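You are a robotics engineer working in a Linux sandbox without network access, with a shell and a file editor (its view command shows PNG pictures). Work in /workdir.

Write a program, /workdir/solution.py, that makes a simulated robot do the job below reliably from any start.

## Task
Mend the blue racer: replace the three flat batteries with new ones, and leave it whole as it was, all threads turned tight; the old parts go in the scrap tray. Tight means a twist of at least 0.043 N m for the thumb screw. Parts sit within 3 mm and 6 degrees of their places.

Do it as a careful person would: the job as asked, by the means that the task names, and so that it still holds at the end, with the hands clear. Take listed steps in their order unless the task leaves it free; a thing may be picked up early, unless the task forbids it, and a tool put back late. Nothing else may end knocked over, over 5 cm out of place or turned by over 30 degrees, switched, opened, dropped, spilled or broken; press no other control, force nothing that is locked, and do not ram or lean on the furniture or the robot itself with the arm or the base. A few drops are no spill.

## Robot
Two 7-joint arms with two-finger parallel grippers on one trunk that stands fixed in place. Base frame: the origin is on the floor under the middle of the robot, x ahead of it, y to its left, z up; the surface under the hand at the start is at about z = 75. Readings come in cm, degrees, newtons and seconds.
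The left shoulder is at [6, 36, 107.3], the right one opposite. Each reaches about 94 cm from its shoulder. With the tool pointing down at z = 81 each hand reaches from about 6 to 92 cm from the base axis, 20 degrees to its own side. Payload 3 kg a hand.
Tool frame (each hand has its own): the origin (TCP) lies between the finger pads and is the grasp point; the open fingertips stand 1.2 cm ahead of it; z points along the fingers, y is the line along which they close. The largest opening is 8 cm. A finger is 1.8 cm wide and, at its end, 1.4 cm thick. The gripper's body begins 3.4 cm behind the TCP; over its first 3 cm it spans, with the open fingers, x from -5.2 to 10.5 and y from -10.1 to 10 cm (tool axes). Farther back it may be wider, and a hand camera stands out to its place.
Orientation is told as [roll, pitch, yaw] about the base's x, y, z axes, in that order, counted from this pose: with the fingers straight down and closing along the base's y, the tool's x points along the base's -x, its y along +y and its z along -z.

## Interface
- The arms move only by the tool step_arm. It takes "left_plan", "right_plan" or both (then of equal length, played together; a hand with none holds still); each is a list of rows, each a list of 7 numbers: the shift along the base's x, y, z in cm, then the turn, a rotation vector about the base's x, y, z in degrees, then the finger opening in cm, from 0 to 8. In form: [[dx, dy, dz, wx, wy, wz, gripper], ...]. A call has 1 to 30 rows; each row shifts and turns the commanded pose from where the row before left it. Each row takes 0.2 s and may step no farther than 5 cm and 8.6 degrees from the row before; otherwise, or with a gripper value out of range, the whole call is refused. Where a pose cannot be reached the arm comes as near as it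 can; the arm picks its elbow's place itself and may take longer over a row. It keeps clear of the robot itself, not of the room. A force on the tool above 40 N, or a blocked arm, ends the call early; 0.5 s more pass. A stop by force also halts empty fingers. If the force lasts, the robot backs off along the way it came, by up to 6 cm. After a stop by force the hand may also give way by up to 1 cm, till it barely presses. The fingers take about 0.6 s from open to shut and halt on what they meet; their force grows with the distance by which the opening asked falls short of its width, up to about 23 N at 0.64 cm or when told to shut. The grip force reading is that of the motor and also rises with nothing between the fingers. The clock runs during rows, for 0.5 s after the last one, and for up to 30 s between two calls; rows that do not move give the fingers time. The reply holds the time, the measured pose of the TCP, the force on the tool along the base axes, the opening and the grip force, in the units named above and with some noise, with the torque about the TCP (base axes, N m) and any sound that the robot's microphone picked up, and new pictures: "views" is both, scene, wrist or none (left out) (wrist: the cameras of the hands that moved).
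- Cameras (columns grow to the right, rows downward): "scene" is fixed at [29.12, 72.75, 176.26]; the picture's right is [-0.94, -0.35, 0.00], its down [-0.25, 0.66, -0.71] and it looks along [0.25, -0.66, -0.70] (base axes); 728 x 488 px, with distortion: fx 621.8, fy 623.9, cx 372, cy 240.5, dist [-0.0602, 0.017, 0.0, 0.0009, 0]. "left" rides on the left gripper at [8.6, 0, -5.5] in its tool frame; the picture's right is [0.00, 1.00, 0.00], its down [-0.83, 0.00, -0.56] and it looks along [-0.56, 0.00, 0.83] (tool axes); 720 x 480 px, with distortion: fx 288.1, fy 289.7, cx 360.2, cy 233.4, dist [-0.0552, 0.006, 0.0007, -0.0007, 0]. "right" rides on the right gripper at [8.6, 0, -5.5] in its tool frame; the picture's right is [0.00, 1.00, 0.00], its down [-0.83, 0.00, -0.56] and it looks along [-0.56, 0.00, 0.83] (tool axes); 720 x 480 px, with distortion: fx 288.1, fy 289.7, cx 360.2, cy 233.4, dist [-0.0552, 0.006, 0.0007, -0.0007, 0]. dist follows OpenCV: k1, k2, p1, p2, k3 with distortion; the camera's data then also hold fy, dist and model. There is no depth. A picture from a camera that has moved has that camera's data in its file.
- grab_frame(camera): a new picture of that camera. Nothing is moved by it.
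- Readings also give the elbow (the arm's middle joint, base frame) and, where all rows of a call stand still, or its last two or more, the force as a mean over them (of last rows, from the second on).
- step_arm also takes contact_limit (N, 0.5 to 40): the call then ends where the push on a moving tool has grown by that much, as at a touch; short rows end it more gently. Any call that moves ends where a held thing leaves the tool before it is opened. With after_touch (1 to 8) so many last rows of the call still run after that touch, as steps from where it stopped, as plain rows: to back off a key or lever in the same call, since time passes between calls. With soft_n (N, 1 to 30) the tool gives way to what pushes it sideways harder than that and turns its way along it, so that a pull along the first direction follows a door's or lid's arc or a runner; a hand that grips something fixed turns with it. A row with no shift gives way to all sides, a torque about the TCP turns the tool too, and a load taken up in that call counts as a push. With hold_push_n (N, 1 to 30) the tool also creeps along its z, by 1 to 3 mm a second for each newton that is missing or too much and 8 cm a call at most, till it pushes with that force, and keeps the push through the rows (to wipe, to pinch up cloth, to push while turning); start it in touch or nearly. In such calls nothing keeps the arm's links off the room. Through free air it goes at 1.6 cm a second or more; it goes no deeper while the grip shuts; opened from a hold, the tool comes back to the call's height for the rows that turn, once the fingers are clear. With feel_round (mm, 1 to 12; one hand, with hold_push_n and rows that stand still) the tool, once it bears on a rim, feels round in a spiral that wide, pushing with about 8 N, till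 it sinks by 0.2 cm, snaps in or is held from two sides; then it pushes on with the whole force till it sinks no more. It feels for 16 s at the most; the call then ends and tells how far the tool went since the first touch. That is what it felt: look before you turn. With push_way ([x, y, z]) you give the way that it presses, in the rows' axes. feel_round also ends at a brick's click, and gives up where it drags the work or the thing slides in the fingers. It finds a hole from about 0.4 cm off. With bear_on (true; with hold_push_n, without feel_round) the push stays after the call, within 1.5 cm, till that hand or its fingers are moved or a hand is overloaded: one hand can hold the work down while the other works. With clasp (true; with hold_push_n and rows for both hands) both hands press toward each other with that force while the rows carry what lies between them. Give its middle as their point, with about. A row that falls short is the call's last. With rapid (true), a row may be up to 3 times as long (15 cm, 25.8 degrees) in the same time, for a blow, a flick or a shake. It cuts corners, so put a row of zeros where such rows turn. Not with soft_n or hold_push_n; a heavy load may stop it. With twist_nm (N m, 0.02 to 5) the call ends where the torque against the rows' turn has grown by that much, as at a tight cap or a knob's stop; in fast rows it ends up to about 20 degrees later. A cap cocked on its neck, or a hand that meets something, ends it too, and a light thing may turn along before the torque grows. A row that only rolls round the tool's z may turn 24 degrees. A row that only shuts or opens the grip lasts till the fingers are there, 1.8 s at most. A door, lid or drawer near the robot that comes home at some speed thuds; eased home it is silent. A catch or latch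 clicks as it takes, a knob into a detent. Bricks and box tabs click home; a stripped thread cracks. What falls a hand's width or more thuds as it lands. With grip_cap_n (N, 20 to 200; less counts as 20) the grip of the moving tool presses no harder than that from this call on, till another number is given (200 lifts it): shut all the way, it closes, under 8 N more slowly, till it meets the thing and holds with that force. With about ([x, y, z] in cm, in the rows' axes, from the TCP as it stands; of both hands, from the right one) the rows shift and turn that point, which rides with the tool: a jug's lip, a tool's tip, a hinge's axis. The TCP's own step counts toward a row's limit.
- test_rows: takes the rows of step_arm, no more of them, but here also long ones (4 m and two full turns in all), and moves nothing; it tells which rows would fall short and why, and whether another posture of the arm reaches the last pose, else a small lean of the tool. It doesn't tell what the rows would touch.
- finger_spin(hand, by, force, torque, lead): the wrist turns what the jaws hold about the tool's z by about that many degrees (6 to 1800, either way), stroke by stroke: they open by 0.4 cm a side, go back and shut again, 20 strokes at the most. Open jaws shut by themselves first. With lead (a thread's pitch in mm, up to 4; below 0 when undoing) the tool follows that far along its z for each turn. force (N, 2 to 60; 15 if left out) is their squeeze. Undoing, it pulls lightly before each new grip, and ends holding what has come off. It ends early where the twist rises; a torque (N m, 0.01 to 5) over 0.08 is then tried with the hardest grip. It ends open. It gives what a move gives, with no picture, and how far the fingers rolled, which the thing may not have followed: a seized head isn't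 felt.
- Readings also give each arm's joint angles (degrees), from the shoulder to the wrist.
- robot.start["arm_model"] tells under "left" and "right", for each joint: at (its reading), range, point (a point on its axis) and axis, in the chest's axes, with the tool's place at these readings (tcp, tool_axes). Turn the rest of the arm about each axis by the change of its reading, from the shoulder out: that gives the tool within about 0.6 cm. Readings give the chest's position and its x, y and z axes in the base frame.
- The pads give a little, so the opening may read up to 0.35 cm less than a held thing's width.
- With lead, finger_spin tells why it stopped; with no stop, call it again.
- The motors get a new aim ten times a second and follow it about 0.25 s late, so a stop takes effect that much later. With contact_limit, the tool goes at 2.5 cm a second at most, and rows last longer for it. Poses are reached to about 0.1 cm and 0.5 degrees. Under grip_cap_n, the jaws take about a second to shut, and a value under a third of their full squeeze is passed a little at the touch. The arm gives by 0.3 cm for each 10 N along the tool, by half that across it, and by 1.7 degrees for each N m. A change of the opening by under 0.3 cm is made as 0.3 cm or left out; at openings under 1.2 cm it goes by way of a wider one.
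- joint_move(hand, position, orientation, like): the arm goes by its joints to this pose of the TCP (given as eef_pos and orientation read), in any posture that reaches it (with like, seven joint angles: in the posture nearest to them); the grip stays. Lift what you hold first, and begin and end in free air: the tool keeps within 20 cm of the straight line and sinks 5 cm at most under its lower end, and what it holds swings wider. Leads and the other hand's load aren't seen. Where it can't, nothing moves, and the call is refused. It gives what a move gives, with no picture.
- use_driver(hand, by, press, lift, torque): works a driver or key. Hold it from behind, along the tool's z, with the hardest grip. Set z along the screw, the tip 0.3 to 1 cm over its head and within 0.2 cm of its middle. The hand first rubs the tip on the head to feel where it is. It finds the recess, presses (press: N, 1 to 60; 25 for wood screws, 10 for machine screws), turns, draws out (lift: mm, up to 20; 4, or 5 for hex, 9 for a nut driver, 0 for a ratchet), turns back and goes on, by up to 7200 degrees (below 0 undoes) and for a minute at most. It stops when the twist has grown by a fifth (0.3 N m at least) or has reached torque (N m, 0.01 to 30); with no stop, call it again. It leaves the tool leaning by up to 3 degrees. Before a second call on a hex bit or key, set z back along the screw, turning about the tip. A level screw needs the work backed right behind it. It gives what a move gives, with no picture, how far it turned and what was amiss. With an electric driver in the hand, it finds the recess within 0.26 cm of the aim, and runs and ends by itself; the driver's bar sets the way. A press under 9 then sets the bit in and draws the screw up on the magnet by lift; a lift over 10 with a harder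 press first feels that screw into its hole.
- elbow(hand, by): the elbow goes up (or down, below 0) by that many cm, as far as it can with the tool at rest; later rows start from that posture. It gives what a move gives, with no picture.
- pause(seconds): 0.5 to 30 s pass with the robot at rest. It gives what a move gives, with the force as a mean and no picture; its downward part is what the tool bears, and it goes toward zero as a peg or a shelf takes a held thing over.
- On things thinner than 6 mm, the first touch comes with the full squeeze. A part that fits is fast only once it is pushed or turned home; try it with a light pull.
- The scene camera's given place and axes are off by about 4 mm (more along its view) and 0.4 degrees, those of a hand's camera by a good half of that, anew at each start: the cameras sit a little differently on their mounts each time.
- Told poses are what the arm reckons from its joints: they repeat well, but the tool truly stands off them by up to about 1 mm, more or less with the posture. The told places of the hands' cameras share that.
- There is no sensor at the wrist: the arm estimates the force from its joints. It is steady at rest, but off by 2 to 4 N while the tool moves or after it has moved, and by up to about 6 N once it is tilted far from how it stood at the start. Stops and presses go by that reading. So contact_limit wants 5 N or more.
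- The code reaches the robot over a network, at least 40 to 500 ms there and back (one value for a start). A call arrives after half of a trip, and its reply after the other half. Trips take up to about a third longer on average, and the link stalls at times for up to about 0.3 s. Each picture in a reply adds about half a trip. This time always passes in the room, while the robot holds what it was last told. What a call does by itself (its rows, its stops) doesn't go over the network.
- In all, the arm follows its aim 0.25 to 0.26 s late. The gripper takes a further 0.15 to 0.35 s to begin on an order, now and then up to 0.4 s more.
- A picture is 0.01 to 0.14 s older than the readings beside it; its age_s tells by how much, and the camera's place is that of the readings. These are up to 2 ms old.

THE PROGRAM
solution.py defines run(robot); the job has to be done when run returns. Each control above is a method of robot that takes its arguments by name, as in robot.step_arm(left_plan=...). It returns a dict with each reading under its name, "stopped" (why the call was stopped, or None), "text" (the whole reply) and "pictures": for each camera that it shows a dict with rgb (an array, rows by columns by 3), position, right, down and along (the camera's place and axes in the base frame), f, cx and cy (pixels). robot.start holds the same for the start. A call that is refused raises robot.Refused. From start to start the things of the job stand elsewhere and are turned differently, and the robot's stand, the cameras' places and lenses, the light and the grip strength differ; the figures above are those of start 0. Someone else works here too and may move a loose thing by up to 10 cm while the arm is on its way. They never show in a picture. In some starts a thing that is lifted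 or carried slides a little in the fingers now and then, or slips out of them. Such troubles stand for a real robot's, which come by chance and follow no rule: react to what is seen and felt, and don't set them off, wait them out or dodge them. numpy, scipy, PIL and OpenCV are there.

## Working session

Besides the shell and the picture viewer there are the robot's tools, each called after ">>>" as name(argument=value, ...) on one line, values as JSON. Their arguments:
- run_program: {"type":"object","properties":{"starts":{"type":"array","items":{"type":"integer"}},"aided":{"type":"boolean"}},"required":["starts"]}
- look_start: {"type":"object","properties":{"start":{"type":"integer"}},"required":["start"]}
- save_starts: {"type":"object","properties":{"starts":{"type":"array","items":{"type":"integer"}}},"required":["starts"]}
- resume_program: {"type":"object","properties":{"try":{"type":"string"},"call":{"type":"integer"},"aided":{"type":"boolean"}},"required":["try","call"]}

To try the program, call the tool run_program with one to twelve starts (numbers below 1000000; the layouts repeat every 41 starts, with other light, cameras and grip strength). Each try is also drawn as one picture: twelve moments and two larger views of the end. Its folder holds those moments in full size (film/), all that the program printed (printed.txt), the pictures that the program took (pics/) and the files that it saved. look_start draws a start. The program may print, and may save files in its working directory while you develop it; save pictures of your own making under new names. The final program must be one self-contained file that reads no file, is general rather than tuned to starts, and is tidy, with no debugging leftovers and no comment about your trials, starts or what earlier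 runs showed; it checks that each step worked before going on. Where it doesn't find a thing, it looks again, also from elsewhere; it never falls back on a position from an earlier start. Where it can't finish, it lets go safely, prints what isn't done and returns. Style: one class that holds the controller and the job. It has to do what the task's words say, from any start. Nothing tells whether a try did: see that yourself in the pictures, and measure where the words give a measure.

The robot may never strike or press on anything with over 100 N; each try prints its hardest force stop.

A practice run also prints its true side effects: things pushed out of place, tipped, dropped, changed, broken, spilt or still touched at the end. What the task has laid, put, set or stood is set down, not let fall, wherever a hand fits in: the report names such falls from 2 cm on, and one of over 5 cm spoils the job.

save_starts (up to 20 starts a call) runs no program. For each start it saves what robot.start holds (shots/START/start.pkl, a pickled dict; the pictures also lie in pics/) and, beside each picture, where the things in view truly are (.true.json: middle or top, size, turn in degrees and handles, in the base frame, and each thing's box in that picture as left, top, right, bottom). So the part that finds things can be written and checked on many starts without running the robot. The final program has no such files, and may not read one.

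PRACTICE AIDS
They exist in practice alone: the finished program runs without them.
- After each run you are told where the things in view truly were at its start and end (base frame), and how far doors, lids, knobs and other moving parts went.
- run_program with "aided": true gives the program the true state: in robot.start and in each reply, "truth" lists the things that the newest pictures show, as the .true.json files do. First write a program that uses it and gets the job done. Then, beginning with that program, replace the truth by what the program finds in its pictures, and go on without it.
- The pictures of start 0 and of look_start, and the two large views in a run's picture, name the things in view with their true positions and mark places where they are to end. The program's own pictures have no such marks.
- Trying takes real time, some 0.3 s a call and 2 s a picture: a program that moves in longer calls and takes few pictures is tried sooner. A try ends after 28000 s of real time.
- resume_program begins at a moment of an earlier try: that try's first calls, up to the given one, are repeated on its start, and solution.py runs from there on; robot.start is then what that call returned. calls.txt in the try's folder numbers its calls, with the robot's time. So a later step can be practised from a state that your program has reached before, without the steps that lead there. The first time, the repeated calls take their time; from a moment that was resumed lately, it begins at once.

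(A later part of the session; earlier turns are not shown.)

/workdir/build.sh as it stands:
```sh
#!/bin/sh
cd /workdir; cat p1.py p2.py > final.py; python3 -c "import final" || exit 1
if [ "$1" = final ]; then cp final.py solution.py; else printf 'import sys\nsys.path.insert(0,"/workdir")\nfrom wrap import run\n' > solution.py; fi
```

```bash
cd /workdir && sed -n 520,1100p p2.py
```

```text
        return (.02 * max(15 - reach, 0) + 60 * max(.4 - reach, 0) + .004 * roll + 15 * mishaps
                + 3 * max(roll - 160, 0) + 80 * intrusion(obstacles, points, .15))

    def plan_place(self, hand, thing, grasp, width, goals, obstacles, limit=np.inf):
        """The easiest stance that brings a held thing to one of the ranked goals."""
        best = SimpleNamespace(cost=limit)
        for crowding, goal in goals:
            if crowding >= best.cost:
                break
            _, _, _, yaw, lean = stance_of(goal @ np.linalg.inv(grasp))
            for tilt in tilts(24) if thing.rolls and abs(grasp[1, 0]) > .9 else [lean]:
                cost = crowding + .1 * abs(tilt) + 10 * max(abs(tilt) - 58, 0)
                if cost < best.cost:
                    at = goal[:3, 3] - place(pose(yaw=yaw, tilt=tilt), grasp[:3, 3])
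                    aim = wound(hand, np.r_[at, yaw, tilt])
                    cost += self.strain(hand, aim, width + .8, obstacles)
                    if cost < best.cost:
                        best = SimpleNamespace(cost=cost, aim=aim, goal=goal)
        return best

    def grips_on(self, thing, frame):
        """All ways for either hand to take hold of a thing at a frame."""
        _, _, _, yaw, lean = stance_of(frame)
        on_end = thing is self.screw and abs(frame[2, 2]) > .8
        if on_end:
            lean = 0 if frame[2, 2] > 0 else 180
        for grip, yaw in product(thing.grips, range(0, 180, 15) if on_end else [yaw]):
            point, yaw = place(frame, (grip.along, 0, 0)), yaw + grip.skew
            squared = pose(point, yaw, 0 if grip.turn else lean) @ pose((-grip.along, 0, 0))
            slope = 0 if on_end else abs(frame[2, 0 if grip.turn else 1])
            most = 0 if on_end and not lean else grip.tilt
            for half_turn, tilt in product((0, 180), tilts(most)):
                pad = np.array([0, 0, grip.bite + slope * grip.width / 2 - FINGERTIP])
                if thing is self.screw and tilt:
                    # A tilted finger holds it nearer to its low corner, to clear the ground.
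                    room = (height_at_rest(thing, lean) - .26) / abs(np.sin(np.radians(tilt)))
                    pad[0] = -np.sign(tilt) * np.clip(room - .9, -.7, 0)
                tool = pose(point, yaw + grip.turn + half_turn, tilt) @ pose(-pad)
                for hand in SIDE:
                    yield SimpleNamespace(
                        hand=hand, aim=wound(hand, stance_of(tool)), grip=grip, tool=tool,
                        frame=squared, opening=min(grip.width + 1.4 + .05 * abs(grip.skew), 7.6),
                        cost=grip.cost + .1 * abs(tilt) + 60 * slope + (hand != self.hand))

    def plan_grip(self, thing, frame, goals, extra=lambda plan: 0, limit=HOPELESS):
        """The easiest grip on a thing at a frame that also serves for one of the goals.
        Where there is none, its cost is the limit."""
        obstacles, best = self.obstacles(thing), SimpleNamespace(cost=limit)
        goals = ranked(thing, goals, obstacles)
        for plan in sorted(self.grips_on(thing, frame), key=lambda each: each.cost):
            if plan.cost >= best.cost:
                break
            plan.cost += self.strain(plan.hand, plan.aim, plan.opening, obstacles) + extra(plan)
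            plan.grasp, spare = within(plan.tool, plan.frame), best.cost - plan.cost
            placing = self.plan_place(plan.hand, thing, plan.grasp, plan.grip.width, goals,
                                      obstacles, spare)
            if placing.cost < spare:
                plan.cost, best = plan.cost + placing.cost, plan
        return best

    def way_out(self, thing):
        """The level shift that frees a thing just taken from what hangs over it."""
        points = np.concatenate([place(thing.grasp, hull_of(thing)), PALM, *fingers(thing.width)])
        points, obstacles = place(self.tool(), points) + 1.6 * UP, self.obstacles(thing)
        return min([np.zeros(3), *ring(1, 2.5, 4.5)], key=lambda shift:
                   intrusion(obstacles, points + shift, .2) + .02 * np.linalg.norm(shift))

    def rests(self, thing):
        return [self.car @ pose((x, y, BOARD + height_at_rest(thing, tilt)), yaw, tilt)
                for x, y, yaw, tilt in thing.rests]

    def on_car(self, frames):
        return [self.car @ frame for frame in frames]

    # ----------------------------------------------------------------------- handling

    def reach_for(self, thing, plan):
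        """Brings the open fingers round a thing, checking on the way that it is there."""
        self.use(plan.hand)
        self.travel(plan.aim, plan.opening)
        planned = thing.frame

        def aim():
            shift = stance_of(thing.frame) - stance_of(planned)
            shift[3] = (shift[3] + 180) % 360 - 180
            return plan.aim + shift * [1, 1, 1, 1, 0]

        self.sight(thing, 1.5)
        self.descend(raised(aim(), 2.3))
        self.sight(thing, .7)
        self.settle(raised(aim(), 1.5))
        if self.lift(aim()[2] - self.stance()[2], step=.2, contact_limit=6):
            if self.stance()[2] > aim()[2] + .15:
                thing.seen, thing.settled = thing.seat is not None, False
                raise RuntimeError(f"the fingers do not get round {thing.name}")
            self.lift(.1)
        else:
            self.settle(aim())

    def sight(self, thing, span):
        """Makes sure of a thing's place: by the car if it is seated there, else by itself.
        One that a search has just found again in its place need not show from here."""
        views = [self.look()]
        if thing.seat is None:
            thing.seen = self.see(thing, views, span) or thing.settled
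            if not thing.seen:
                raise RuntimeError(f"{thing.name} is not where it was")
        elif thing is self.cover or not self.see(thing, views, .3):
            marks = [SWITCH, TAB_HOLE if thing is self.cover else THREAD_HOLE]
            found = fit(views, marks, self.car, [.3, .3, 0, 0, 0, 0], .6)
            if found.match > .5 and distance(found.frame, self.car) > .3:
                self.car = found.frame
            thing.frame = self.car @ thing.seat

    def close_on(self, thing, plan):
        thing.settled = False
        self.move(opening=0, wait=3)
        if abs(self.reading[self.hand + "_width"] - plan.grip.width) > .35:
            thing.seen, thing.seat = False, None
            raise RuntimeError(f"the fingers have missed {thing.name}")
        # The pads square the thing up and centre it between them.
        thing.grasp = plan.grasp.copy()
        if not plan.grip.skew:
            thing.grasp[[0, 2], 3] = within(self.tool(), thing.frame)[[0, 2], 3]
        thing.width, thing.seat, self.held = plan.grip.width, None, thing

    def take(self, thing, goals, extra=lambda plan: 0):
        """Picks a thing up in a grip that serves for one of the goals. If there is no such
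        grip, the thing is first laid on a free place where there is one."""
        for _ in range(3):
            if not thing.seen:
                self.search(thing)
            plan, via = self.plan_grip(thing, thing.frame, goals(), extra), None
            if plan.cost > EASY:
                rests = [rest for rest in self.rests(thing) if distance(rest, thing.frame) > 3
                         and self.plan_grip(thing, rest, goals(), limit=EASY).cost < EASY]
                detour = self.plan_grip(thing, thing.frame, rests) if rests else plan
                if detour.cost + 10 < plan.cost:
                    plan, via = detour, rests
            if plan.cost >= HOPELESS:
                raise LookupError(f"{thing.name} lies where no hand gets at it")
            self.reach_for(thing, plan)
            if thing is self.cover and self.is_covered():
                self.unlatch(plan)
            else:
                self.close_on(thing, plan)
                shift = self.way_out(thing)
                if shift.any():
                    self.lift(.4)
                    self.move([*shift, 0, 0], step=.4, contact_limit=6)
                self.lift(1.8, step=.4)
            self.look()
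            if via is None:
                return
            self.lay(via)
            thing.seen = False
        raise RuntimeError(f"{thing.name} gives no good grip")

    def aim_for(self, goals):
        thing, obstacles = self.held, self.obstacles(self.held)
        return self.plan_place(self.hand, thing, thing.grasp, thing.width,
                               ranked(thing, goals, obstacles), obstacles)

    def lower(self, goal, depth, force=5):
        """Lowers the held thing on a goal from just above it, until it bears. Returns by
        how much it then stands too high."""
        aim = self.aim_for([goal]).aim
        self.settle(raised(aim, depth))
        self.touch(depth + .4, force)
        return self.stance()[2] - aim[2]

    def release(self, room=.8):
        thing, self.held = self.held, None
        thing.frame, thing.seen = self.tool() @ thing.grasp, True
        self.move(opening=min(thing.width + room, 8), wait=2)
        self.lift(3, step=1)

    def lay(self, goals, allowance=.5):
        """Lays the held thing down at the handiest of the goals."""
        lowest = min(goal[2, 3] for goal in goals)
        for _ in range(3):
            plan = self.aim_for(goals)
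            self.travel(plan.aim)
            self.look()
            stopped = self.lift(plan.aim[2] + 2 - self.stance()[2], step=.5, contact_limit=9)
            if not stopped and self.lower(plan.goal, 1.5) + plan.goal[2, 3] < lowest + allowance:
                return self.release(1.4 if self.held is self.cover else .8)
            goals = [goal for goal in goals if distance(goal, plan.goal) > 1.5] or goals
        raise RuntimeError(f"there is no room to lay {self.held.name} down")

    def insert(self, goals, marks, shifts, allowance, force=5):
        """Brings the held thing into a place on the car or its board that fits it closely.
        Where it stands too high, it is tried again after each of the shifts."""
        plan = self.aim_for(self.on_car(goals))
        goal = within(self.car, plan.goal)
        self.travel(plan.aim)
        if marks and not self.see_car([self.look()], marks):
            self.find_marks(marks)
            self.travel(self.aim_for([self.car @ goal]).aim)
        self.descend(raised(self.aim_for([self.car @ goal]).aim, 2.2))
        view = self.look()
        if marks:
            self.see_car([view], marks)
        for shift in [np.zeros(3), *shifts]:
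            if self.lower(self.car @ pose(shift) @ goal, 1.3, force) < allowance:
                return
            self.lift(.8)
        raise RuntimeError(f"{self.held.name} does not go into its place")

    def find_marks(self, marks):
        """Looks for marks of the car from other sides, and then for the car as a whole."""
        for _ in range(2):
            middle = np.mean([shape.mean(0) for shape, _ in marks], 0) * [1, 1, 0]
            views = self.look_round(place(self.car, middle), 8, (0, -90, -180), back=3)
            if any([self.see_car([view], marks) for view in views]):
                return
            height = self.car[2, 3]
            views = self.find_car(views)
            self.car[2, 3] = height
            self.car = fit(views, [SWITCH, STAND_HOLE, *marks], self.car, [1, 1, 0, 0, 0, 2], 1.2).frame
        raise RuntimeError("the marks on the racer do not show")

    def clear_hand(self):
        """Lays down what the hand holds, and takes the hand up and out of harm's way."""
        if self.held:
            try:
                self.lay(self.rests(self.held))
            except RuntimeError as trouble:
                print(trouble)
        if self.held:
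            self.lift(-15, step=.3, contact_limit=6)
            self.release()
        if self.hand:
            self.move(opening=max(self.opening[self.hand], self.reading[self.hand + "_width"] + .8)
                      if self.reading[self.hand + "_width"] < 7.2 else 8)
            self.lift(max(self.car[2, 3] + 6 - self.stance()[2], 0), step=1)

    def persist(self, step):
        self.misses = []
        for _ in range(7):
            try:
                return step()
            except RuntimeError as trouble:
                print(trouble)
                self.misses.append(self.stance())
                self.clear_hand()
        raise LookupError("a step keeps going wrong")

    # ---------------------------------------------------------------------- the steps

    def add(self, kind, seat, seated=False):
        thing = SimpleNamespace(**kind, frame=self.car @ seat, home=self.car @ seat,
                                seat=seat if seated else None, seen=True, settled=False)
        self.things.append(thing)
        return thing

    def survey(self):
        """Finds the car, calibrates both hands on it, and takes stock of the board."""
        starts = {hand: self.look(hand, self.robot.start["pictures"][hand]) for hand in SIDE}
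        self.find_car(list(starts.values()))
        views, first = [], None
        for hand in (self.hand, OTHER[self.hand]):
            self.use(hand)
            views += self.calibrate()
            first = self.car.copy() if first is None else first
            if distance(first, self.car) < .5:
                self.offset[hand] += (first - self.car)[:3, 3]
                self.car = first.copy()
            self.move(opening=8)
            views += self.look_round(place(self.car, (16 * SIDE[hand], 9, 0)), 14, (-20, -120))
            self.park(hand)
            views += [self.look(), mounted(starts[hand], self.mount[hand])]
        self.first_views, self.things = views, []
        self.screw = self.add(SCREW, pose((*THREAD, SCREW_TIGHT)), seated=True)
        self.cover = self.add(COVER, COVER_SEAT, seated=True)
        self.flat = [self.add(FLAT_CELL, pose((x, 0, -.1), 90), seated=True) for x in sorted(SLOTS)]
        self.new = [self.add(NEW_CELL, clip) for clip in CLIPS]
        self.tray = self.add(TRAY, pose((0, 10, BOARD + 1.5)))
        found = self.recognise(self.tray, views, self.car[:3, 3], 35)
        if found.score > SURE:
            self.tray.frame = found.frame
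        else:
            self.search(self.tray)

    def over_thread(self, height, roll=0):
        """The upright stance over the thread, with the fingertips at a height."""
        stance = np.r_[place(self.car, (*THREAD, height + FINGERTIP)), 0, 0]
        stance[3] = SIDE[self.hand] * (roll - wrist_roll(self.hand, stance))
        return stance

    def feel_head(self):
        """The height of the screw's head above the chassis."""
        aim = self.over_thread(SCREW_LOOSE + 1)
        aim[3] = self.stance()[3]
        self.go(raised(aim, .5))
        self.go(aim, opening=0)
        self.touch(1.6)
        height = self.stance()[2] - FINGERTIP - self.car[2, 3]
        self.lift(1.2)
        return height

    def strokes(self, count, way):
        """Turns the screw by wrist strokes; upward of zero the way undoes it."""
        for _ in range(count):
            self.move([0, 0, 0, self.over_thread(0)[3] - 144 * way - self.stance()[3], 0], 2.6)
            self.move([0, 0, 0, 288 * way, 0], 0)
            if abs(self.reading[self.hand + "_width"] - 1.47) > .3:
                raise RuntimeError("the fingers have missed the screw")

    def centre_on_head(self):
        """Finds the screw's head from two opposite sides, so that the errors cancel."""
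        head = (disc(.77, -.425, .425, THREAD), WARM)
        frames = []
        self.travel(self.over_thread(3, -90), 3)
        for roll in (-90, 90):
            self.descend(self.over_thread(3, roll))
            found = fit([self.look()], [head], self.car @ pose((0, 0, self.head_height - .425)),
                        [.5, .5, 0, 0, 0, 0], .6)
            if found.match < .5:
                return False
            frames.append(found.frame)
        self.car[:2, 3] = np.mean(frames, 0)[:2, 3]
        return True

    def screw_hand(self):
        frame = self.car @ pose((*THREAD, 2.4))
        return max(SIDE, key=lambda hand: reach_left(hand, frame))

    def unscrew(self):
        self.use(self.screw_hand())
        if not self.centre_on_head():
            self.find_marks([SWITCH, SEATED_HEAD])
            raise RuntimeError("the screw's head does not show")
        self.head_height = self.feel_head()
        self.tight_height = self.tight_height or self.head_height
        for count in (8, 3, 3):
            self.go(self.over_thread(self.head_height + .5), opening=2.6)
            self.descend(self.over_thread(self.tight_height - .21))
            self.settle(self.over_thread(self.tight_height - .21))
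            self.strokes(count, 1)
            self.move(opening=2.6)
            self.lift(1.5)
            self.head_height = self.feel_head()
            if self.head_height > self.tight_height + .33:
                break
        else:
            raise RuntimeError("the screw does not come loose")
        self.go(self.over_thread(self.head_height + .5), opening=2.6)
        self.descend(self.over_thread(self.head_height - .575))
        self.strokes(1, 1)
        self.move(opening=2.6)
        self.lift(2)
        self.screw.seat = None
        self.screw.frame = self.car @ pose((*THREAD, self.head_height - .425))

    def stand_screw(self):
        """Puts the screw, from wherever it is, upright in its stand."""
        screw, goals = self.screw, upright(STAND, SCREW_STOOD)
        if not screw.seen:
            self.find_screw()
        if self.is_upright() and distance(screw.frame, self.car @ goals[0]) < .6:
            return
        self.take(screw, lambda: self.on_car(goals))
        self.insert(goals, [STAND_HOLE], ring(.12), .65)
        self.release(1.4)
        screw.frame = self.car @ goals[0]
        if not self.see(screw, [self.look()], .3):
            screw.seen = False
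            raise RuntimeError("the screw has not stayed in its stand")

    def find_screw(self):
        self.search(self.screw)
        for hole, height in ((STAND, SCREW_STOOD), (THREAD, SCREW_LOOSE)):
            if distance(self.screw.frame, self.car @ pose((*hole, height))) < .6:
                self.screw.frame = pose(self.screw.frame[:3, 3])

    def is_covered(self):
        seat = within(self.car @ COVER_SEAT, self.cover.frame)
        return np.linalg.norm(seat[:3, 3]) < .5 and seat[0, 0] > .99

    def unlatch(self, plan):
        """Pulls the cover off its catch, while the other hand holds the car down."""
        other = OTHER[self.hand]
        press = self.holding_stance(other, plan.aim)
        outside = press + [-3, 12 * SIDE[other], 10, 0, 0]
        try:
            self.go(outside, other, opening=3)
            self.go(raised(press, 1.6), other, step=2)
            if not self.touch(2.6, 6, other) or abs(self.stance(other)[2] - press[2]) > .5:
                raise RuntimeError("the other hand does not feel the racer")
            self.move(hand=other, wait=8, hold_push_n=15, bear_on=True, push_way=[0, 0, -1])
            self.close_on(self.cover, plan)
            gap = self.stance()[2] - self.stance(other)[2]
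            self.lift(1.2, step=.1)
            if self.stance()[2] - self.stance(other)[2] < gap + .8:
                self.go(plan.aim, step=.3)
                self.cover.seat, self.held = COVER_SEAT, None
                self.move(opening=plan.opening)
                raise RuntimeError("the cover does not come off its catch")
        finally:
            held, self.held = self.held, None
            self.move([0, 3 * SIDE[other], 4, 0, 0], hand=other, step=2)
            self.move(outside - self.stance(other), hand=other)
            self.park(other)
            self.held = held

    def holding_stance(self, hand, facing):
        """The stance that presses on the chassis in front of the other hand's stance."""
        end = np.sign(frame_of(facing)[:3, 0] @ self.car[:3, 0])
        return wound(hand, stance_of(self.car @ pose((8.7 * end, 0, 1.5), 90 + 90 * end, -28)))

    def room_to_hold(self, plan):
        """The cost of a grip on the seated cover that leaves the other hand no way in."""
        if not self.is_covered():
            return 0
        other = OTHER[plan.hand]
        press = frame_of(self.holding_stance(other, plan.aim))
        return (HOPELESS * (plan.tool[1, 0] * SIDE[plan.hand] > 0 or plan.aim[4] > 1)
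                + 20 * max(.4 - reach_left(other, press), 0))

    def remove_cover(self):
        if not self.cover.seen:
            self.search(self.cover)
        if self.cover.frame[2, 3] < self.car[2, 3] + BOARD + .8:
            return
        self.take(self.cover, lambda: self.rests(self.cover), self.room_to_hold)
        self.lay(self.rests(self.cover))

    def in_tray(self, cell):
        return (abs(within(self.tray.frame, cell.frame)[:3, 3]) < [5, 4, 1.6]).all()

    def see_tray(self):
        if not self.see(self.tray, [self.look()], 1.5):
            self.search(self.tray)

    def count_scrap(self):
        """Finds anew those batteries that show in the tray."""
        out = [cell for cell in self.flat if cell.seat is None]
        for cell in out:
            cell.seen = False
        self.move(opening=8)
        views = self.look_round(self.tray.frame[:3, 3], 13, (60, -20, -100, -180), back=-3)
        for cell in out:
            found = self.recognise(cell, views, self.tray.frame[:3, 3], 6)
            if found.score > DOUBTFUL:
                cell.frame, cell.seen = found.frame, True

    def scrap(self, cell):
        def lanes():
            return [self.tray.frame @ lane for lane in TRAY_LANES]

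        if not cell.seen:
            self.count_scrap()
        if not cell.seen:
            self.search(cell)
        if self.in_tray(cell):
            return
        self.take(cell, lanes)
        self.travel(self.aim_for(lanes()).aim)
        self.see_tray()
        self.lay(lanes(), 1.6)
        self.travel(self.stance())
        self.see_tray()
        self.see(cell, [self.look()], .6)
        if not self.in_tray(cell):
            cell.seen = False
            raise RuntimeError("a flat battery has missed the tray")

    def read_bay(self):
        """Reads from the marks in the empty bay on which side each slot has its plus."""
        self.use(max(SIDE, key=lambda hand: reach_left(hand, self.car) + 3 * (hand == self.hand)))
        views = self.look_round(self.car[:3, 3], 6, (-90, -180, 0), back=-2)
        for slot in SLOTS:
            match = {side: fit(views, [plus_mark(slot, side)], self.car, [.1, .1, 0, 0, 0, 0], .2).match
                     for side in (1, -1)}
            self.plus[slot] = max(match, key=match.get)
            if match[self.plus[slot]] < match[-self.plus[slot]] + .2:
                self.find_marks([SWITCH, THREAD_HOLE])
                raise RuntimeError("the marks in the bay do not show")
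        marks = [SWITCH, THREAD_HOLE, *(plus_mark(*mark) for mark in self.plus.items())]
        self.car = fit(views, marks, self.car, [.2, .2, 0, 0, 0, .5]).frame

    def cell_seat(self, slot):
        return pose((slot, -.08 * self.plus[slot], -.1), 90 * self.plus[slot])

    def fill(self, slot):
        seat = self.cell_seat(slot)
        spare = [cell for cell in self.new if cell.seat is None]
        for cell in spare:
            if not cell.seen:
                self.search(cell)
        cell = min(spare, key=lambda each: self.plan_grip(each, each.frame, [self.car @ seat]).cost
                   - HOPELESS * (each.frame[2, 3] > self.car[2, 3] - 1))
        self.take(cell, lambda: [self.car @ seat],
                  lambda plan: HOPELESS * (plan.grip is not END_GRIP))
        marks = [plus_mark(x, self.plus[x]) for x in SLOTS[SLOTS.index(slot):]]
        self.insert([seat], marks, grid([0], (.07, -.07, .14, -.14, .22, -.22), [0]), .3)
        self.release()
        cell.frame = self.car @ seat
        if not self.see(cell, [self.look()], .3) or distance(cell.frame, self.car @ seat) > .35:
            cell.seen = False
            raise RuntimeError("a new battery does not lie in its slot")
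        cell.seat = seat

    def refit_cover(self):
        self.take(self.cover, lambda: [self.car @ COVER_SEAT], self.room_to_hold)
        self.insert([COVER_SEAT], [], ring(.15, .3), .12, force=16)
        self.release(1.5)
        self.cover.seat = COVER_SEAT

    def start_screw(self):
        """Takes the screw from its stand, and turns it into its thread."""
        screw, goals = self.screw, upright(THREAD, SCREW_LOOSE)
        self.stand_screw()
        self.take(screw, lambda: self.on_car(goals),
                  lambda plan: 10 * (plan.hand != self.screw_hand()))
        self.insert(goals, [TAB_HOLE], ring(.1, .2), .17)
        self.held = None
        screw.frame = self.car @ goals[0]
        self.car[:2, 3] += (self.tool() @ screw.grasp - screw.frame)[:2, 3]
        self.move([0, 0, 0, self.over_thread(0)[3] - 144 - self.stance()[3], 0])
        for _ in range(3):
            aim = self.over_thread(self.tight_height - .2)
            aim[3] = self.stance()[3]
            self.move(opening=2.6)
            self.settle(aim)
            self.strokes(5, -1)
            self.move(opening=2.6)
            self.lift(1.5)
            self.head_height = self.feel_head()
            if self.head_height < self.tight_height + .27:
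                return
        screw.seen = False
        raise RuntimeError("the screw has not caught its thread")

    def tighten(self):
        aim = self.over_thread(self.tight_height - .2)
        self.go(raised(aim, 1.5), opening=2.6)
        stops = 0
        for _ in range(6):
            aim[3] = self.stance()[3]
            self.settle(aim)
            self.reading = self.robot.finger_spin(hand=self.hand, by=540, force=20, lead=.7,
                                                  torque=.06)
            self.opening[self.hand] = self.reading[self.hand + "_width"]
            stops += "twist" in (self.reading["stopped"] or "")
            if stops == 2:
                break
        self.move(opening=2.6)
        self.lift(1.5)
        if stops < 2 or abs(self.feel_head() - self.tight_height) > .1:
            raise RuntimeError("the screw is not tight yet")

    def run(self):
        steps = [("find the racer", self.survey),
                 ("undo the thumb screw", self.unscrew),
                 ("put the screw in its stand", self.stand_screw),
                 ("take the cover off", self.remove_cover),
                 *[(f"scrap flat battery {k + 1}", lambda k=k: self.scrap(self.flat[k]))
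                   for k in range(3)],
                 ("read the bay's marks", self.read_bay),
                 *[(f"fit new battery {k + 1}", lambda k=k: self.fill(SLOTS[k])) for k in range(3)],
                 ("put the cover back", self.refit_cover),
                 ("put the thumb screw back", self.start_screw),
                 ("tighten the thumb screw", self.tighten)]
        try:
            while steps:
                self.persist(steps[0][1])
                steps.pop(0)
            print("The racer is mended.")
        except (LookupError, self.robot.Refused) as trouble:
            print(f"Stopped: {trouble}. Not done: {', '.join(name for name, _ in steps)}.")
            self.clear_hand()
        if self.hand:
            self.park(self.hand)


def run(robot):
    BatteryChange(robot).run()
```

```bash
cd /workdir && cat wrap.py faults.py fs.sh sm.sh; ls runs | tail -12
```

```text
"""dev wrapper: logs every call, every fit and (aided) the true errors"""
import sys,pickle,time,traceback,json,os,numpy as np,cv2
import final as F
CFG=json.load(open('/workdir/cfg.json')) if os.path.exists('/workdir/cfg.json') else {}
def r2(x): return np.round(np.asarray(x,float),2).tolist()
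def stack(n=4):
    out=[];f=sys._getframe(2)
    while f:
        if f.f_code.co_filename.endswith('final.py') and f.f_code.co_name not in('move','lift','persist','run','<lambda>','<genexpr>','<listcomp>','<dictcomp>','go'): out.append(f.f_code.co_name)
        f=f.f_back
    return '<'.join(out[:n])
class Proxy:
    def __init__(s,r): s.r=r;s.start=r.start;s.Refused=r.Refused;s.f=open('log.txt','w');s.truth=r.start.get('truth') or [];s.hook=None;s.t=0
    def log(s,*a): print(*a,file=s.f,flush=True)
    def __getattr__(s,name):
        def call(**kw):
            if s.hook: kw=s.hook(name,kw) or kw
            r=getattr(s.r,name)(**kw)
            if r.get('truth') and r.get('pictures'): s.truth=r['truth']
            if name=='grab_frame': s.log(f'c{s.r._n-1} PIC',kw['camera']);return r
            h=kw.get('hand') or ('left' if 'left_plan' in kw else 'right');s.t=r['time']
            ex=[t[:170] for t in r['text'].split('\n') if not t.startswith(('time','left_','right_','chest','left joints','right joints','stopped in'))]
            s.log(f"c{s.r._n-1} {r['time']}",h[0],stack(3),r[h+'_eef_pos'],r[h+'_orientation'],'Fz',r[h+'_wrist_force'][2],'Mz',r[h+'_moment'][2],'w',r[h+'_width'],'j',[int(r[h+'_joint angles'][k]) for k in (0,2,6)],(r['stopped'] or '')[:60],ex or '')
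            return r
        return call
NAMES={'the thumb screw':'thumb screw','the cover':'cell cover','a flat battery':'flat battery','a new battery':'fresh battery','the scrap tray':'scrap tray'}
def true_err(P,thing,frame):
    c=[t for t in P.truth if t['name']==NAMES[thing.name]]
    if not c: return None
    off={'the thumb screw':(0,0,-.575),'the cover':(-.95,0,0),'a new battery':(.1,0,0)}.get(thing.name,(0,0,0))
    p=F.place(frame,off);t=min(c,key=lambda t:np.linalg.norm(t['centre']-p));return r2(p-t['centre']),t['yaw'],t['tilt']
def run(robot):
    P=Proxy(robot);fit0=F.fit;views=[];fits=[];cases=[]
    def fit(vs,parts,frame,slack,span=0,axes=None):
        r=fit0(vs,parts,frame,slack,span,axes);st=stack(2)
        if not st.startswith(('sightings','supports','rate')):
            P.log('     fit',st,[v.n for v in vs],'m',round(r.match,2),'d',r2((F.stance_of(r.frame)-F.stance_of(frame)+180)%360-180))
            fits.append((st,[v.n for v in vs],parts,frame,r.frame,r.match,slack,span,axes))
        return r
    F.fit=fit;m0=F.mounted
    def mounted(v,m):
        m0(v,m)
        if not hasattr(v,'n'): v.n=len(views);v.call=P.r._n-1;v.truth=P.truth;views.append(None)
        else: views[v.n].at=v.at;views[v.n].axes=v.axes
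        return v
    def dump():
        pickle.dump((views,fits),open('fits.pkl','wb'));pickle.dump(cases,open('cases.pkl','wb'))
    F.mounted=mounted
    class Job(F.BatteryChange):
        def look(s,hand=None,picture=None):
            v=super().look(hand,picture);v.hand=hand or s.hand;v.tool=s.tool(v.hand);v.width=s.reading[v.hand+'_width'];v.car=None if s.car is None else s.car.copy();v.st=stack(3)
            views[v.n]=F.SimpleNamespace(**{**{k:x for k,x in vars(v).items() if k!='log'},'shades':{},'clear':np.packbits(v.clear)});return v
        def see(s,thing,vs,*a,**k):
            ok=super().see(thing,vs,*a,**k);P.log('   SEE',thing.name,ok,r2(F.stance_of(thing.frame)),'err',true_err(P,thing,thing.frame));return ok
        def recognise(s,thing,vs,middle,half,*a):
            tr=list({tuple(t['centre']):t for v in vs for t in v.truth if t['name']==NAMES[thing.name]}.values())
            tr=[t for t in tr if not any(o.seen and o is not thing and o.name==thing.name and np.linalg.norm(o.frame[:3,3]-t['centre'])<1.1 for o in s.things)]
            case=dict(views=[v.n for v in vs],first=[v.n for v in s.first_views],car=s.car.copy(),things=[(o.name,o.frame.copy(),o.seen,o.seat) for o in s.things],k=[o is thing for o in s.things].index(True),middle=middle,half=half,truth=tr);cases.append(case)
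            ok=super().recognise(thing,vs,middle,half,*a);P.truth=tr or P.truth;e=ok.score and true_err(P,thing,ok.frame)
            P.log('   RECOGNISE',thing.name,half,f'{ok.score:.2f}',ok.score and np.round(F.stance_of(F.within(s.car,ok.frame))).astype(int).tolist(),'err',e and e[0],*(['TRUE',[np.round(F.within(s.car,F.pose(t['centre']))[:3,3]).astype(int).tolist() for t in tr]] if not e or np.linalg.norm(e[0])>.5 else []))
            dump();return ok
        def see_grasp(s,v):
            super().see_grasp(v);P.log('   GRASP',s.held.name,r2(F.stance_of(s.held.grasp)),'err',true_err(P,s.held,s.tool()@s.held.grasp))
        def see_car(s,*a,**k):
            ok=super().see_car(*a,**k);P.log('   CAR',ok,r2(F.stance_of(s.car)));return ok
        def calibrate(s):
            r=super().calibrate();P.log('   CAL',s.hand,r2(s.mount[s.hand]),r2(F.stance_of(s.car)));return r
        def reach_for(s,thing,plan,*a):
            P.log('   PLAN',thing.name,plan.hand,r2(plan.aim),'cost',round(plan.cost,1),tuple(plan.grip)[3:6]);return super().reach_for(thing,plan,*a)
        def lower(s,*a,**k):
            e=super().lower(*a,**k);P.log('   LOWER',s.held.name,round(e,2));return e
        def feel_head(s):
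            e=super().feel_head();P.log('   HEAD',round(e,2));return e
        def persist(s,step,*a):
            s.step_no=getattr(s,'step_no',0)+1;P.log('STEP',s.step_no,getattr(step,'__name__',''))
            try: return super().persist(step,*a)
            except LookupError as e:
                if not CFG.get('go_on') or s.step_no in(1,2,3,4,12,13): raise
                F.print('GAVE UP',e);s.clear_hand()
    F.print=lambda *a:(print(f'c{P.r._n-1}',' '.join(map(str,a))[:60]) if not CFG.get('faults') or 'GAVE' in str(a) or 'mended' in str(a) or 'Stopped' in str(a) else 0,P.log('PRINT',f'c{P.r._n-1}',' '.join(map(str,a))[:70]))
    job=Job(P)
    if CFG.get('faults'):
        import faults;faults.install(P,job,CFG,stack)
    try: job.run()
    except Exception: P.log(traceback.format_exc());print(traceback.format_exc()[-700:])
    finally:
        import resource;dump();print('t',P.t,'MB',resource.getrusage(0).ru_maxrss//1024)
"""dev: drops held things at random places of their carries"""
import numpy as np,zlib
def install(P,job,CFG,stack):
    c=CFG['faults'];rng=np.random.default_rng([c.get('seed',0),zlib.crc32(str(P.start['left_eef_pos']).encode()+P.start['pictures']['left']['rgb'][:9].tobytes())])
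    S=dict(held=None,left=None,step=None,n=0,done=set())
    def hook(name,kw):
        if name!='step_arm': return
        if 'unlatch' in stack(3): return
        if job.held is not S['held']:
            S['held']=job.held;S['left']=None
            if job.held is not None:
                key=(id(job.held),job.step_no);p=c['p'].get(job.held.name.split()[-2 if job.held.rolls else -1],0)
                if key not in S['done'] and S['n']<c.get('most',99):
                    S['done'].add(key)
                    if rng.random()<p: S['left']=rng.uniform(*{'screw':(1.5,20),'cover':(2,32),'flat':(1.5,31),'new':(1.5,34)}[job.held.name.split()[-2 if job.held.rolls else -1]])
        k=job.hand+'_plan' if job.hand else None
        if S['left'] is None or k not in kw or 'unlatch' in stack(3): return
        rows=[list(r) for r in kw[k]]
        for i,r in enumerate(rows):
            S['left']-=np.linalg.norm(r[:3])
            if S['left']<0: break
        else: return
        S['left']=None;S['n']+=1;i=max(i-1,0);rows=rows[:i+4]
        for r in rows[i:]: r[6]=job.held.width+.7
        rows+=[[0]*6+[rows[-1][6]]]*max(i+4-len(rows),0)
        r=P.r.step_arm(**{k:rows});P.log('FAULT',job.held.name,r[job.hand+'_eef_pos'])
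        return {k:[[0]*7]*4}
    P.hook=hook

OFF={'the thumb screw':(0,0,-.575),'the cover':(-.95,0,0),'a new battery':(.1,0,0)}
def cheat(F,fit,thing,vs,t):
    best=None
    tl=(0,90,114,180) if 'screw' in thing.name else (0,15,-15,30,-30,48,-48)
    for yaw in range(0,360,15):
        for tilt in tl:
            T=F.pose(t['centre'],yaw,tilt)@F.pose(-np.array(OFF.get(thing.name,(0,0,0))))
            h=np.ptp(F.place(T,F.hull_of(thing))[:,2])
            if abs(h-np.ptp(t['foot_top_z']))>1.2: continue
            for parts in thing.looks:
                r=fit(vs,parts,T,[.1,.1,.1,0 if thing.rolls else 6,6,6])
                if best is None or r.match>best.match: best=r
    return best.frame
#!/bin/sh
for d in runs/$1; do echo "== $d"; grep -E "FAULT|RECOGNISE|PRINT|PLAN|Error" $d/log.txt | grep -vE "cost [0-4]\.[0-9] \([0-9]+, 0, 0\)|left the fingers" | sed 's/ battery//; s/  */ /g; s/RECOGNISE/REC/; s/PRINT //; s/, /,/g; s/ the / /g; s/ a / /g;s/\(\.[0-9]\)[0-9],/\1,/g' | cut -c1-110 | uniq | head -${2:-45}; done
#!/bin/sh
grep -E "$2" runs/$1/log.txt | cut -c1-${3:-170}
028_start6
029_start14
030_start10
030_start13
030_start26
030_start7
031_start1
031_start13
031_start2
031_start7
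032_start13
032_start7
```

```bash
cd /workdir && mv cfg.json cfg_faults.json && ./build.sh && cat solution.py
```

```text
import sys
sys.path.insert(0,"/workdir")
from wrap import run
```

>>> run_program(starts=[19,20,21,22,23,24,25,27])

```text
start 19: the program ran to its end; ended at 1294 s after 594 calls; force stops 0; side effects: rally flat1 was dropped, not set down; picture: runs/033_start19/film.png
truly, at the start (base frame, cm): fresh battery middle [59.3, -9.7, 77.7], turned -90.0 degrees; fresh battery middle [59.3, -13.5, 77.7], turned -90.0 degrees; fresh battery middle [59.3, -17.3, 77.7], turned -90.0 degrees; cell cover middle [68.3, 6.1, 83.6], turned -90.0 degrees; thumb screw middle [68.3, 1.1, 83.5], turned -90.0 degrees; rally scrap top [60.5, 27.7, 76.8], turned -90.0 degrees; blue racer middle [68.3, 6.8, 80.5], turned -90.0 degrees; scrap tray middle [60.5, 27.7, 77.9], turned -90.0 degrees; battery job board middle [65.5, 7.0, 78.6], turned -90.0 degrees
truly, at the end (base frame, cm): cell cover middle [68.3, 6.1, 83.6], turned -90.0 degrees; thumb screw middle [68.3, 1.1, 83.5], turned 120.0 degrees; flat battery middle [60.9, 27.9, 77.5], turned -134.0 degrees; flat battery middle [61.8, 30.1, 77.5], turned 57.0 degrees; flat battery middle [57.2, 27.5, 77.5], turned 0.0 degrees; rally scrap top [60.5, 27.7, 76.8], turned -90.0 degrees; scrap tray middle [60.5, 27.7, 77.9], turned -90.0 degrees
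truly, parts that move: test button slides from 0 (shut) to 3 (open) mm: -0 at the start, -0 to -0 on the way, -0 at the end; tester spring slides from 0 (shut) to 3 (open) mm: -0 at the start, -0 to -0 on the way, -0 at the end; tester needle turns from 0 (shut) to 85 (open) degrees: 0 at the start, 0 to 0 on the way, 0 at the end; charger switch slides from 0 (shut) to 14 (open) mm: 0 at the start, 0 to 0 on the way, 0 at the end; green box lid turns from 0 (shut) to 115 (open) degrees: -0 at the start, -0 to -0 on the way, -0 at the end
c378 a flat battery left the fingers
c592 The racer is mended.
t 1294.1 MB 307

start 20: the program ran to its end; ended at 1061 s after 539 calls; force stops 0; side effects: rally flat0 was dropped, not set down; picture: runs/033_start20/film.png
truly, at the start (base frame, cm): fresh battery middle [64.3, -9.7, 77.7], turned -90.0 degrees; fresh battery middle [64.3, -13.5, 77.7], turned -90.0 degrees; fresh battery middle [64.3, -17.3, 77.7], turned -90.0 degrees; cell cover middle [73.3, 6.1, 83.6], turned -90.0 degrees; thumb screw middle [73.3, 1.1, 83.5], turned -90.0 degrees; rally scrap top [65.5, 27.7, 76.8], turned -90.0 degrees; scrap tray middle [65.5, 27.7, 77.9], turned -90.0 degrees; blue racer middle [73.3, 6.8, 80.5], turned -90.0 degrees; battery job board middle [70.5, 7.0, 78.6], turned -90.0 degrees
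truly, at the end (base frame, cm): fresh battery middle [73.2, 6.9, 83.0], turned 90.0 degrees; fresh battery middle [73.2, 4.5, 83.0], turned -90.0 degrees; fresh battery middle [69.9, -3.1, 77.1], turned -130.0 degrees; cell cover middle [76.7, 27.3, 76.9], turned -90.0 degrees; thumb screw middle [62.0, -3.6, 77.7], turned 27.0 degrees; flat battery middle [61.5, -1.4, 77.1], turned -90.0 degrees; flat battery middle [65.2, 27.6, 77.5], turned 0.0 degrees; flat battery middle [63.3, 27.7, 77.5], turned -1.0 degrees; rally scrap top [65.5, 27.7, 76.8], turned -90.0 degrees; scrap tray middle [65.5, 27.7, 77.9], turned -90.0 degrees
truly, parts that move: test button slides from 0 (shut) to 3 (open) mm: -0 at the start, -0 to -0 on the way, -0 at the end; tester spring slides from 0 (shut) to 3 (open) mm: -0 at the start, -0 to -0 on the way, -0 at the end; tester needle turns from 0 (shut) to 85 (open) degrees: 0 at the start, 0 to 0 on the way, 0 at the end; charger switch slides from 0 (shut) to 14 (open) mm: 0 at the start, 0 to 0 on the way, 0 at the end; green box lid turns from 0 (shut) to 115 (open) degrees: -0 at the start, -0 to -0 on the way, -0 at the end
c225 a flat battery left the fingers
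c250 a flat battery left the fingers
c365 a new battery left the fingers
c534 Stopped: a new battery is nowhere to be seen. Not done: fit 
t 1060.7 MB 340

start 21: the program ran to its end; ended at 1832 s after 903 calls; force stops 0; side effects: rally flat2 was dropped, not set down; picture: runs/033_start21/film.png
truly, at the start (base frame, cm): fresh battery middle [69.3, -19.7, 77.7], turned -90.0 degrees; fresh battery middle [69.3, -23.5, 77.7], turned -90.0 degrees; fresh battery middle [69.3, -27.3, 77.7], turned -90.0 degrees; cell cover middle [78.3, -3.9, 83.6], turned -90.0 degrees; thumb screw middle [78.3, -8.9, 83.5], turned -90.0 degrees; rally scrap top [70.5, 17.7, 76.8], turned -90.0 degrees; scrap tray middle [70.5, 17.7, 77.9], turned -90.0 degrees; blue racer middle [78.3, -3.2, 80.5], turned -90.0 degrees
truly, at the end (base frame, cm): fresh battery middle [78.2, -5.6, 83.0], turned -91.0 degrees; fresh battery middle [78.3, -0.6, 83.0], turned -91.0 degrees; cell cover middle [78.3, -4.0, 83.6], turned -91.0 degrees; thumb screw middle [78.2, -9.0, 83.5], turned -17.0 degrees; flat battery middle [70.4, 18.1, 77.5], turned 1.0 degrees; flat battery middle [72.7, 17.6, 77.5], turned 0.0 degrees; flat battery middle [68.3, 16.0, 77.5], turned 25.0 degrees; rally scrap top [70.5, 17.7, 76.8], turned -90.0 degrees
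truly, parts that move: test button slides from 0 (shut) to 3 (open) mm: -0 at the start, -0 to -0 on the way, -0 at the end; tester spring slides from 0 (shut) to 3 (open) mm: -0 at the start, -0 to -0 on the way, -0 at the end; tester needle turns from 0 (shut) to 85 (open) degrees: 0 at the start, 0 to 0 on the way, 0 at the end; charger switch slides from 0 (shut) to 14 (open) mm: 0 at the start, 0 to 0 on the way, 0 at the end; green box lid turns from 0 (shut) to 115 (open) degrees: -0 at the start, -0 to -0 on the way, -0 at the end
c195 a flat battery left the fingers
c221 a flat battery is not where it was
c253 the fingers have missed a flat battery
c286 the fingers do not get round a flat battery
c319 the fingers do not get round a flat battery
c560 a flat battery left the fingers
c805 the thumb screw left the fingers
c900 The racer is mended.
t 1831.5 MB 334

start 22: the program ran to its end; ended at 2970 s after 1606 calls; force stops 0; side effects: none; picture: runs/033_start22/film.png
truly, at the start (base frame, cm): fresh battery middle [69.3, -19.7, 77.7], turned -90.0 degrees; fresh battery middle [69.3, -23.5, 77.7], turned -90.0 degrees; fresh battery middle [69.3, -27.3, 77.7], turned -90.0 degrees; cell cover middle [78.3, -3.9, 83.6], turned -90.0 degrees; thumb screw middle [78.3, -8.9, 83.5], turned -90.0 degrees; rally scrap top [70.5, 17.7, 76.8], turned -90.0 degrees; scrap tray middle [70.5, 17.7, 77.9], turned -90.0 degrees; blue racer middle [78.3, -3.2, 80.5], turned -90.0 degrees; battery job board middle [75.5, -3.0, 78.6], turned -90.0 degrees; screwdriver middle [94.2, 21.3, 75.8], turned -70.0 degrees
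truly, at the end (base frame, cm): fresh battery middle [78.5, -5.5, 83.0], turned -90.0 degrees; fresh battery middle [78.6, 0.0, 83.4], turned 76.0 degrees; fresh battery middle [78.6, -2.1, 83.4], turned 39.0 degrees; cell cover middle [81.4, -24.8, 76.9], turned -90.0 degrees; thumb screw middle [67.1, -13.5, 77.7], turned -38.0 degrees; flat battery middle [72.8, 17.8, 77.5], turned 179.0 degrees; flat battery middle [70.3, 17.8, 77.5], turned 0.0 degrees; flat battery middle [68.4, 17.9, 77.5], turned 179.0 degrees; rally scrap top [70.8, 17.8, 76.8], turned -90.0 degrees
truly, parts that move: test button slides from 0 (shut) to 3 (open) mm: -0 at the start, -0 to -0 on the way, -0 at the end; tester spring slides from 0 (shut) to 3 (open) mm: -0 at the start, -0 to -0 on the way, -0 at the end; tester needle turns from 0 (shut) to 85 (open) degrees: 0 at the start, 0 to 0 on the way, 0 at the end; green box lid turns from 0 (shut) to 115 (open) degrees: -0 at the start, -0 to -0 on the way, -0 at the end; charger switch slides from 0 (shut) to 14 (open) mm: 0 at the start, 0 to 0 on the way, 0 at the end
c349 a new battery left the fingers
c371 a new battery left the fingers
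c397 the fingers have missed a new battery
c422 the fingers do not get round a new battery
c612 a new battery left the fingers
c982 the cover does not go into its place
c1092 the cover does not go into its place
c1217 the cover does not go into its place
c1246 the cover left the fingers
c1358 the cover does not go into its place
c1471 the cover does not go into its place
c1589 the cover does not go into its place
c1602 Stopped: a step keeps going wrong. Not done: put the cover b
t 2969.9 MB 315

start 23: the program ran to its end; ended at 814 s after 433 calls; force stops 0; side effects: none; picture: runs/033_start23/film.png
truly, at the start (base frame, cm): fresh battery middle [54.3, -4.7, 77.7], turned -90.0 degrees; fresh battery middle [54.3, -8.5, 77.7], turned -90.0 degrees; fresh battery middle [54.3, -12.3, 77.7], turned -90.0 degrees; cell cover middle [63.3, 11.1, 83.6], turned -90.0 degrees; thumb screw middle [63.3, 6.1, 83.5], turned -90.0 degrees; rally scrap top [55.5, 32.7, 76.8], turned -90.0 degrees; blue racer leaflet middle [85.8, -5.6, 88.3], turned -89.0 degrees; scrap tray middle [55.5, 32.7, 77.9], turned -90.0 degrees; blue racer middle [63.3, 11.8, 80.5], turned -90.0 degrees; battery job board middle [60.5, 12.0, 78.6], turned -90.0 degrees; screwdriver middle [79.2, 36.3, 75.8], turned -70.0 degrees
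truly, at the end (base frame, cm): cell cover middle [63.3, 11.1, 83.6], turned -91.0 degrees; thumb screw middle [63.2, 6.1, 83.5], turned -61.0 degrees; scrap tray middle [55.5, 32.7, 77.9], turned -90.0 degrees
truly, parts that move: test button slides from 0 (shut) to 3 (open) mm: -0 at the start, -0 to -0 on the way, -0 at the end; tester spring slides from 0 (shut) to 3 (open) mm: -0 at the start, -0 to -0 on the way, -0 at the end; tester needle turns from 0 (shut) to 85 (open) degrees: 0 at the start, 0 to 0 on the way, 0 at the end; charger switch slides from 0 (shut) to 14 (open) mm: 0 at the start, 0 to 0 on the way, 0 at the end
c431 The racer is mended.
t 813.6 MB 240

start 24: the program ran to its end; ended at 856 s after 436 calls; force stops 0; side effects: none; picture: runs/033_start24/film.png
truly, at the start (base frame, cm): fresh battery middle [59.3, -14.7, 77.7], turned -90.0 degrees; fresh battery middle [59.3, -18.5, 77.7], turned -90.0 degrees; fresh battery middle [59.3, -22.3, 77.7], turned -90.0 degrees; cell cover middle [68.3, 1.1, 83.6], turned -90.0 degrees; thumb screw middle [68.3, -3.9, 83.5], turned -90.0 degrees; rally scrap top [60.5, 22.7, 76.8], turned -90.0 degrees; scrap tray middle [60.5, 22.7, 77.9], turned -90.0 degrees; blue racer middle [68.3, 1.8, 80.5], turned -90.0 degrees; blue racer leaflet middle [90.0, -15.0, 88.3], turned -92.0 degrees; battery job board middle [65.5, 2.0, 78.6], turned -90.0 degrees
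truly, at the end (base frame, cm): cell cover middle [68.3, 1.0, 83.6], turned -90.0 degrees; thumb screw middle [68.3, -4.0, 83.5], turned -17.0 degrees; flat battery middle [63.0, 22.8, 77.5], turned 0.0 degrees; flat battery middle [61.0, 22.8, 77.5], turned -179.0 degrees; flat battery middle [58.6, 22.9, 77.5], turned 0.0 degrees; rally scrap top [60.5, 22.7, 76.8], turned -90.0 degrees; scrap tray middle [60.5, 22.7, 77.9], turned -90.0 degrees
truly, parts that move: test button slides from 0 (shut) to 3 (open) mm: -0 at the start, -0 to -0 on the way, -0 at the end; tester spring slides from 0 (shut) to 3 (open) mm: -0 at the start, -0 to -0 on the way, -0 at the end; tester needle turns from 0 (shut) to 85 (open) degrees: 0 at the start, 0 to 0 on the way, 0 at the end; charger switch slides from 0 (shut) to 14 (open) mm: 0 at the start, 0 to 0 on the way, 0 at the end; green box lid turns from 0 (shut) to 115 (open) degrees: -0 at the start, -0 to -0 on the way, -0 at the end
c433 The racer is mended.
t 856.2 MB 242

start 25: the program ran to its end; ended at 808 s after 432 calls; force stops 2, the hardest at 40 N; side effects: none; picture: runs/033_start25/film.png
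truly, at the start (base frame, cm): fresh battery middle [59.3, -19.7, 77.7], turned -90.0 degrees; fresh battery middle [59.3, -23.5, 77.7], turned -90.0 degrees; fresh battery middle [59.3, -27.3, 77.7], turned -90.0 degrees; cell cover middle [68.3, -3.9, 83.6], turned -90.0 degrees; thumb screw middle [68.3, -8.9, 83.5], turned -90.0 degrees; rally scrap top [60.5, 17.7, 76.8], turned -90.0 degrees; scrap tray middle [60.5, 17.7, 77.9], turned -90.0 degrees; blue racer middle [68.3, -3.2, 80.5], turned -90.0 degrees; battery job board middle [65.5, -3.0, 78.6], turned -90.0 degrees
truly, at the end (base frame, cm): fresh battery middle [68.2, -5.5, 83.0], turned -90.0 degrees; fresh battery middle [68.2, -3.0, 83.0], turned 90.0 degrees; fresh battery middle [66.4, -19.8, 77.1], turned -175.0 degrees; cell cover middle [70.7, -24.6, 76.9], turned -91.0 degrees; thumb screw middle [56.9, -13.4, 77.7], turned -32.0 degrees; flat battery middle [62.6, 17.7, 77.5], turned 0.0 degrees; flat battery middle [58.7, 17.7, 77.5], turned 180.0 degrees; flat battery middle [60.3, 17.8, 77.5], turned 0.0 degrees; rally scrap top [60.5, 17.7, 76.8], turned -90.0 degrees; scrap tray middle [60.5, 17.7, 77.9], turned -90.0 degrees
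truly, parts that move: test button slides from 0 (shut) to 3 (open) mm: -0 at the start, -0 to -0 on the way, -0 at the end; tester spring slides from 0 (shut) to 3 (open) mm: -0 at the start, -0 to -0 on the way, -0 at the end; tester needle turns from 0 (shut) to 85 (open) degrees: 0 at the start, 0 to 0 on the way, 0 at the end; charger switch slides from 0 (shut) to 14 (open) mm: 0 at the start, 0 to 0 on the way, 0 at the end; green box lid turns from 0 (shut) to 115 (open) degrees: -0 at the start, -0 to -0 on the way, -0 at the end
c252 a flat battery left the fingers
c330 a new battery left the fingers
c395 the hand met something on its way
c400 the hand met something on its way
c405 the hand met something on its way
c410 the hand met something on its way
c415 the hand met something on its way
c420 the hand met something on its way
c425 the hand met something on its way
c427 Stopped: a step keeps going wrong. Not done: fit new battery
t 807.7 MB 328

start 27: the program ran to its end; ended at 1494 s after 565 calls; force stops 0; side effects: none; picture: runs/033_start27/film.png
truly, at the start (base frame, cm): fresh battery middle [64.3, -24.7, 77.7], turned -90.0 degrees; fresh battery middle [64.3, -28.5, 77.7], turned -90.0 degrees; fresh battery middle [64.3, -32.3, 77.7], turned -90.0 degrees; cell cover middle [73.3, -8.9, 83.6], turned -90.0 degrees; thumb screw middle [73.3, -13.9, 83.5], turned -90.0 degrees; rally scrap top [65.5, 12.7, 76.8], turned -90.0 degrees; scrap tray middle [65.5, 12.7, 77.9], turned -90.0 degrees; blue racer middle [73.3, -8.2, 80.5], turned -90.0 degrees; screwdriver middle [89.2, 16.3, 75.8], turned -70.0 degrees; battery job board middle [70.5, -8.0, 78.6], turned -90.0 degrees
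truly, at the end (base frame, cm): fresh battery middle [64.4, -25.1, 77.7], turned -90.0 degrees; fresh battery middle [64.4, -28.9, 77.7], turned -90.0 degrees; fresh battery middle [64.4, -32.7, 77.7], turned -90.0 degrees; cell cover middle [73.5, -9.4, 83.6], turned -88.0 degrees; thumb screw middle [73.5, -14.3, 83.9], turned 53.0 degrees; rally scrap top [65.6, 12.3, 76.8], turned -90.0 degrees
truly, parts that move: test button slides from 0 (shut) to 3 (open) mm: -0 at the start, -0 to -0 on the way, -0 at the end; tester spring slides from 0 (shut) to 3 (open) mm: -0 at the start, -0 to -0 on the way, -0 at the end; tester needle turns from 0 (shut) to 85 (open) degrees: 0 at the start, 0 to 0 on the way, 0 at the end
c146 the screw does not come loose
c213 the screw does not come loose
c284 the screw does not come loose
c354 the screw does not come loose
c425 the screw does not come loose
c491 the screw does not come loose
c558 the screw does not come loose
c560 Stopped: a step keeps going wrong. Not done: undo the thumb 
t 1493.6 MB 244
```

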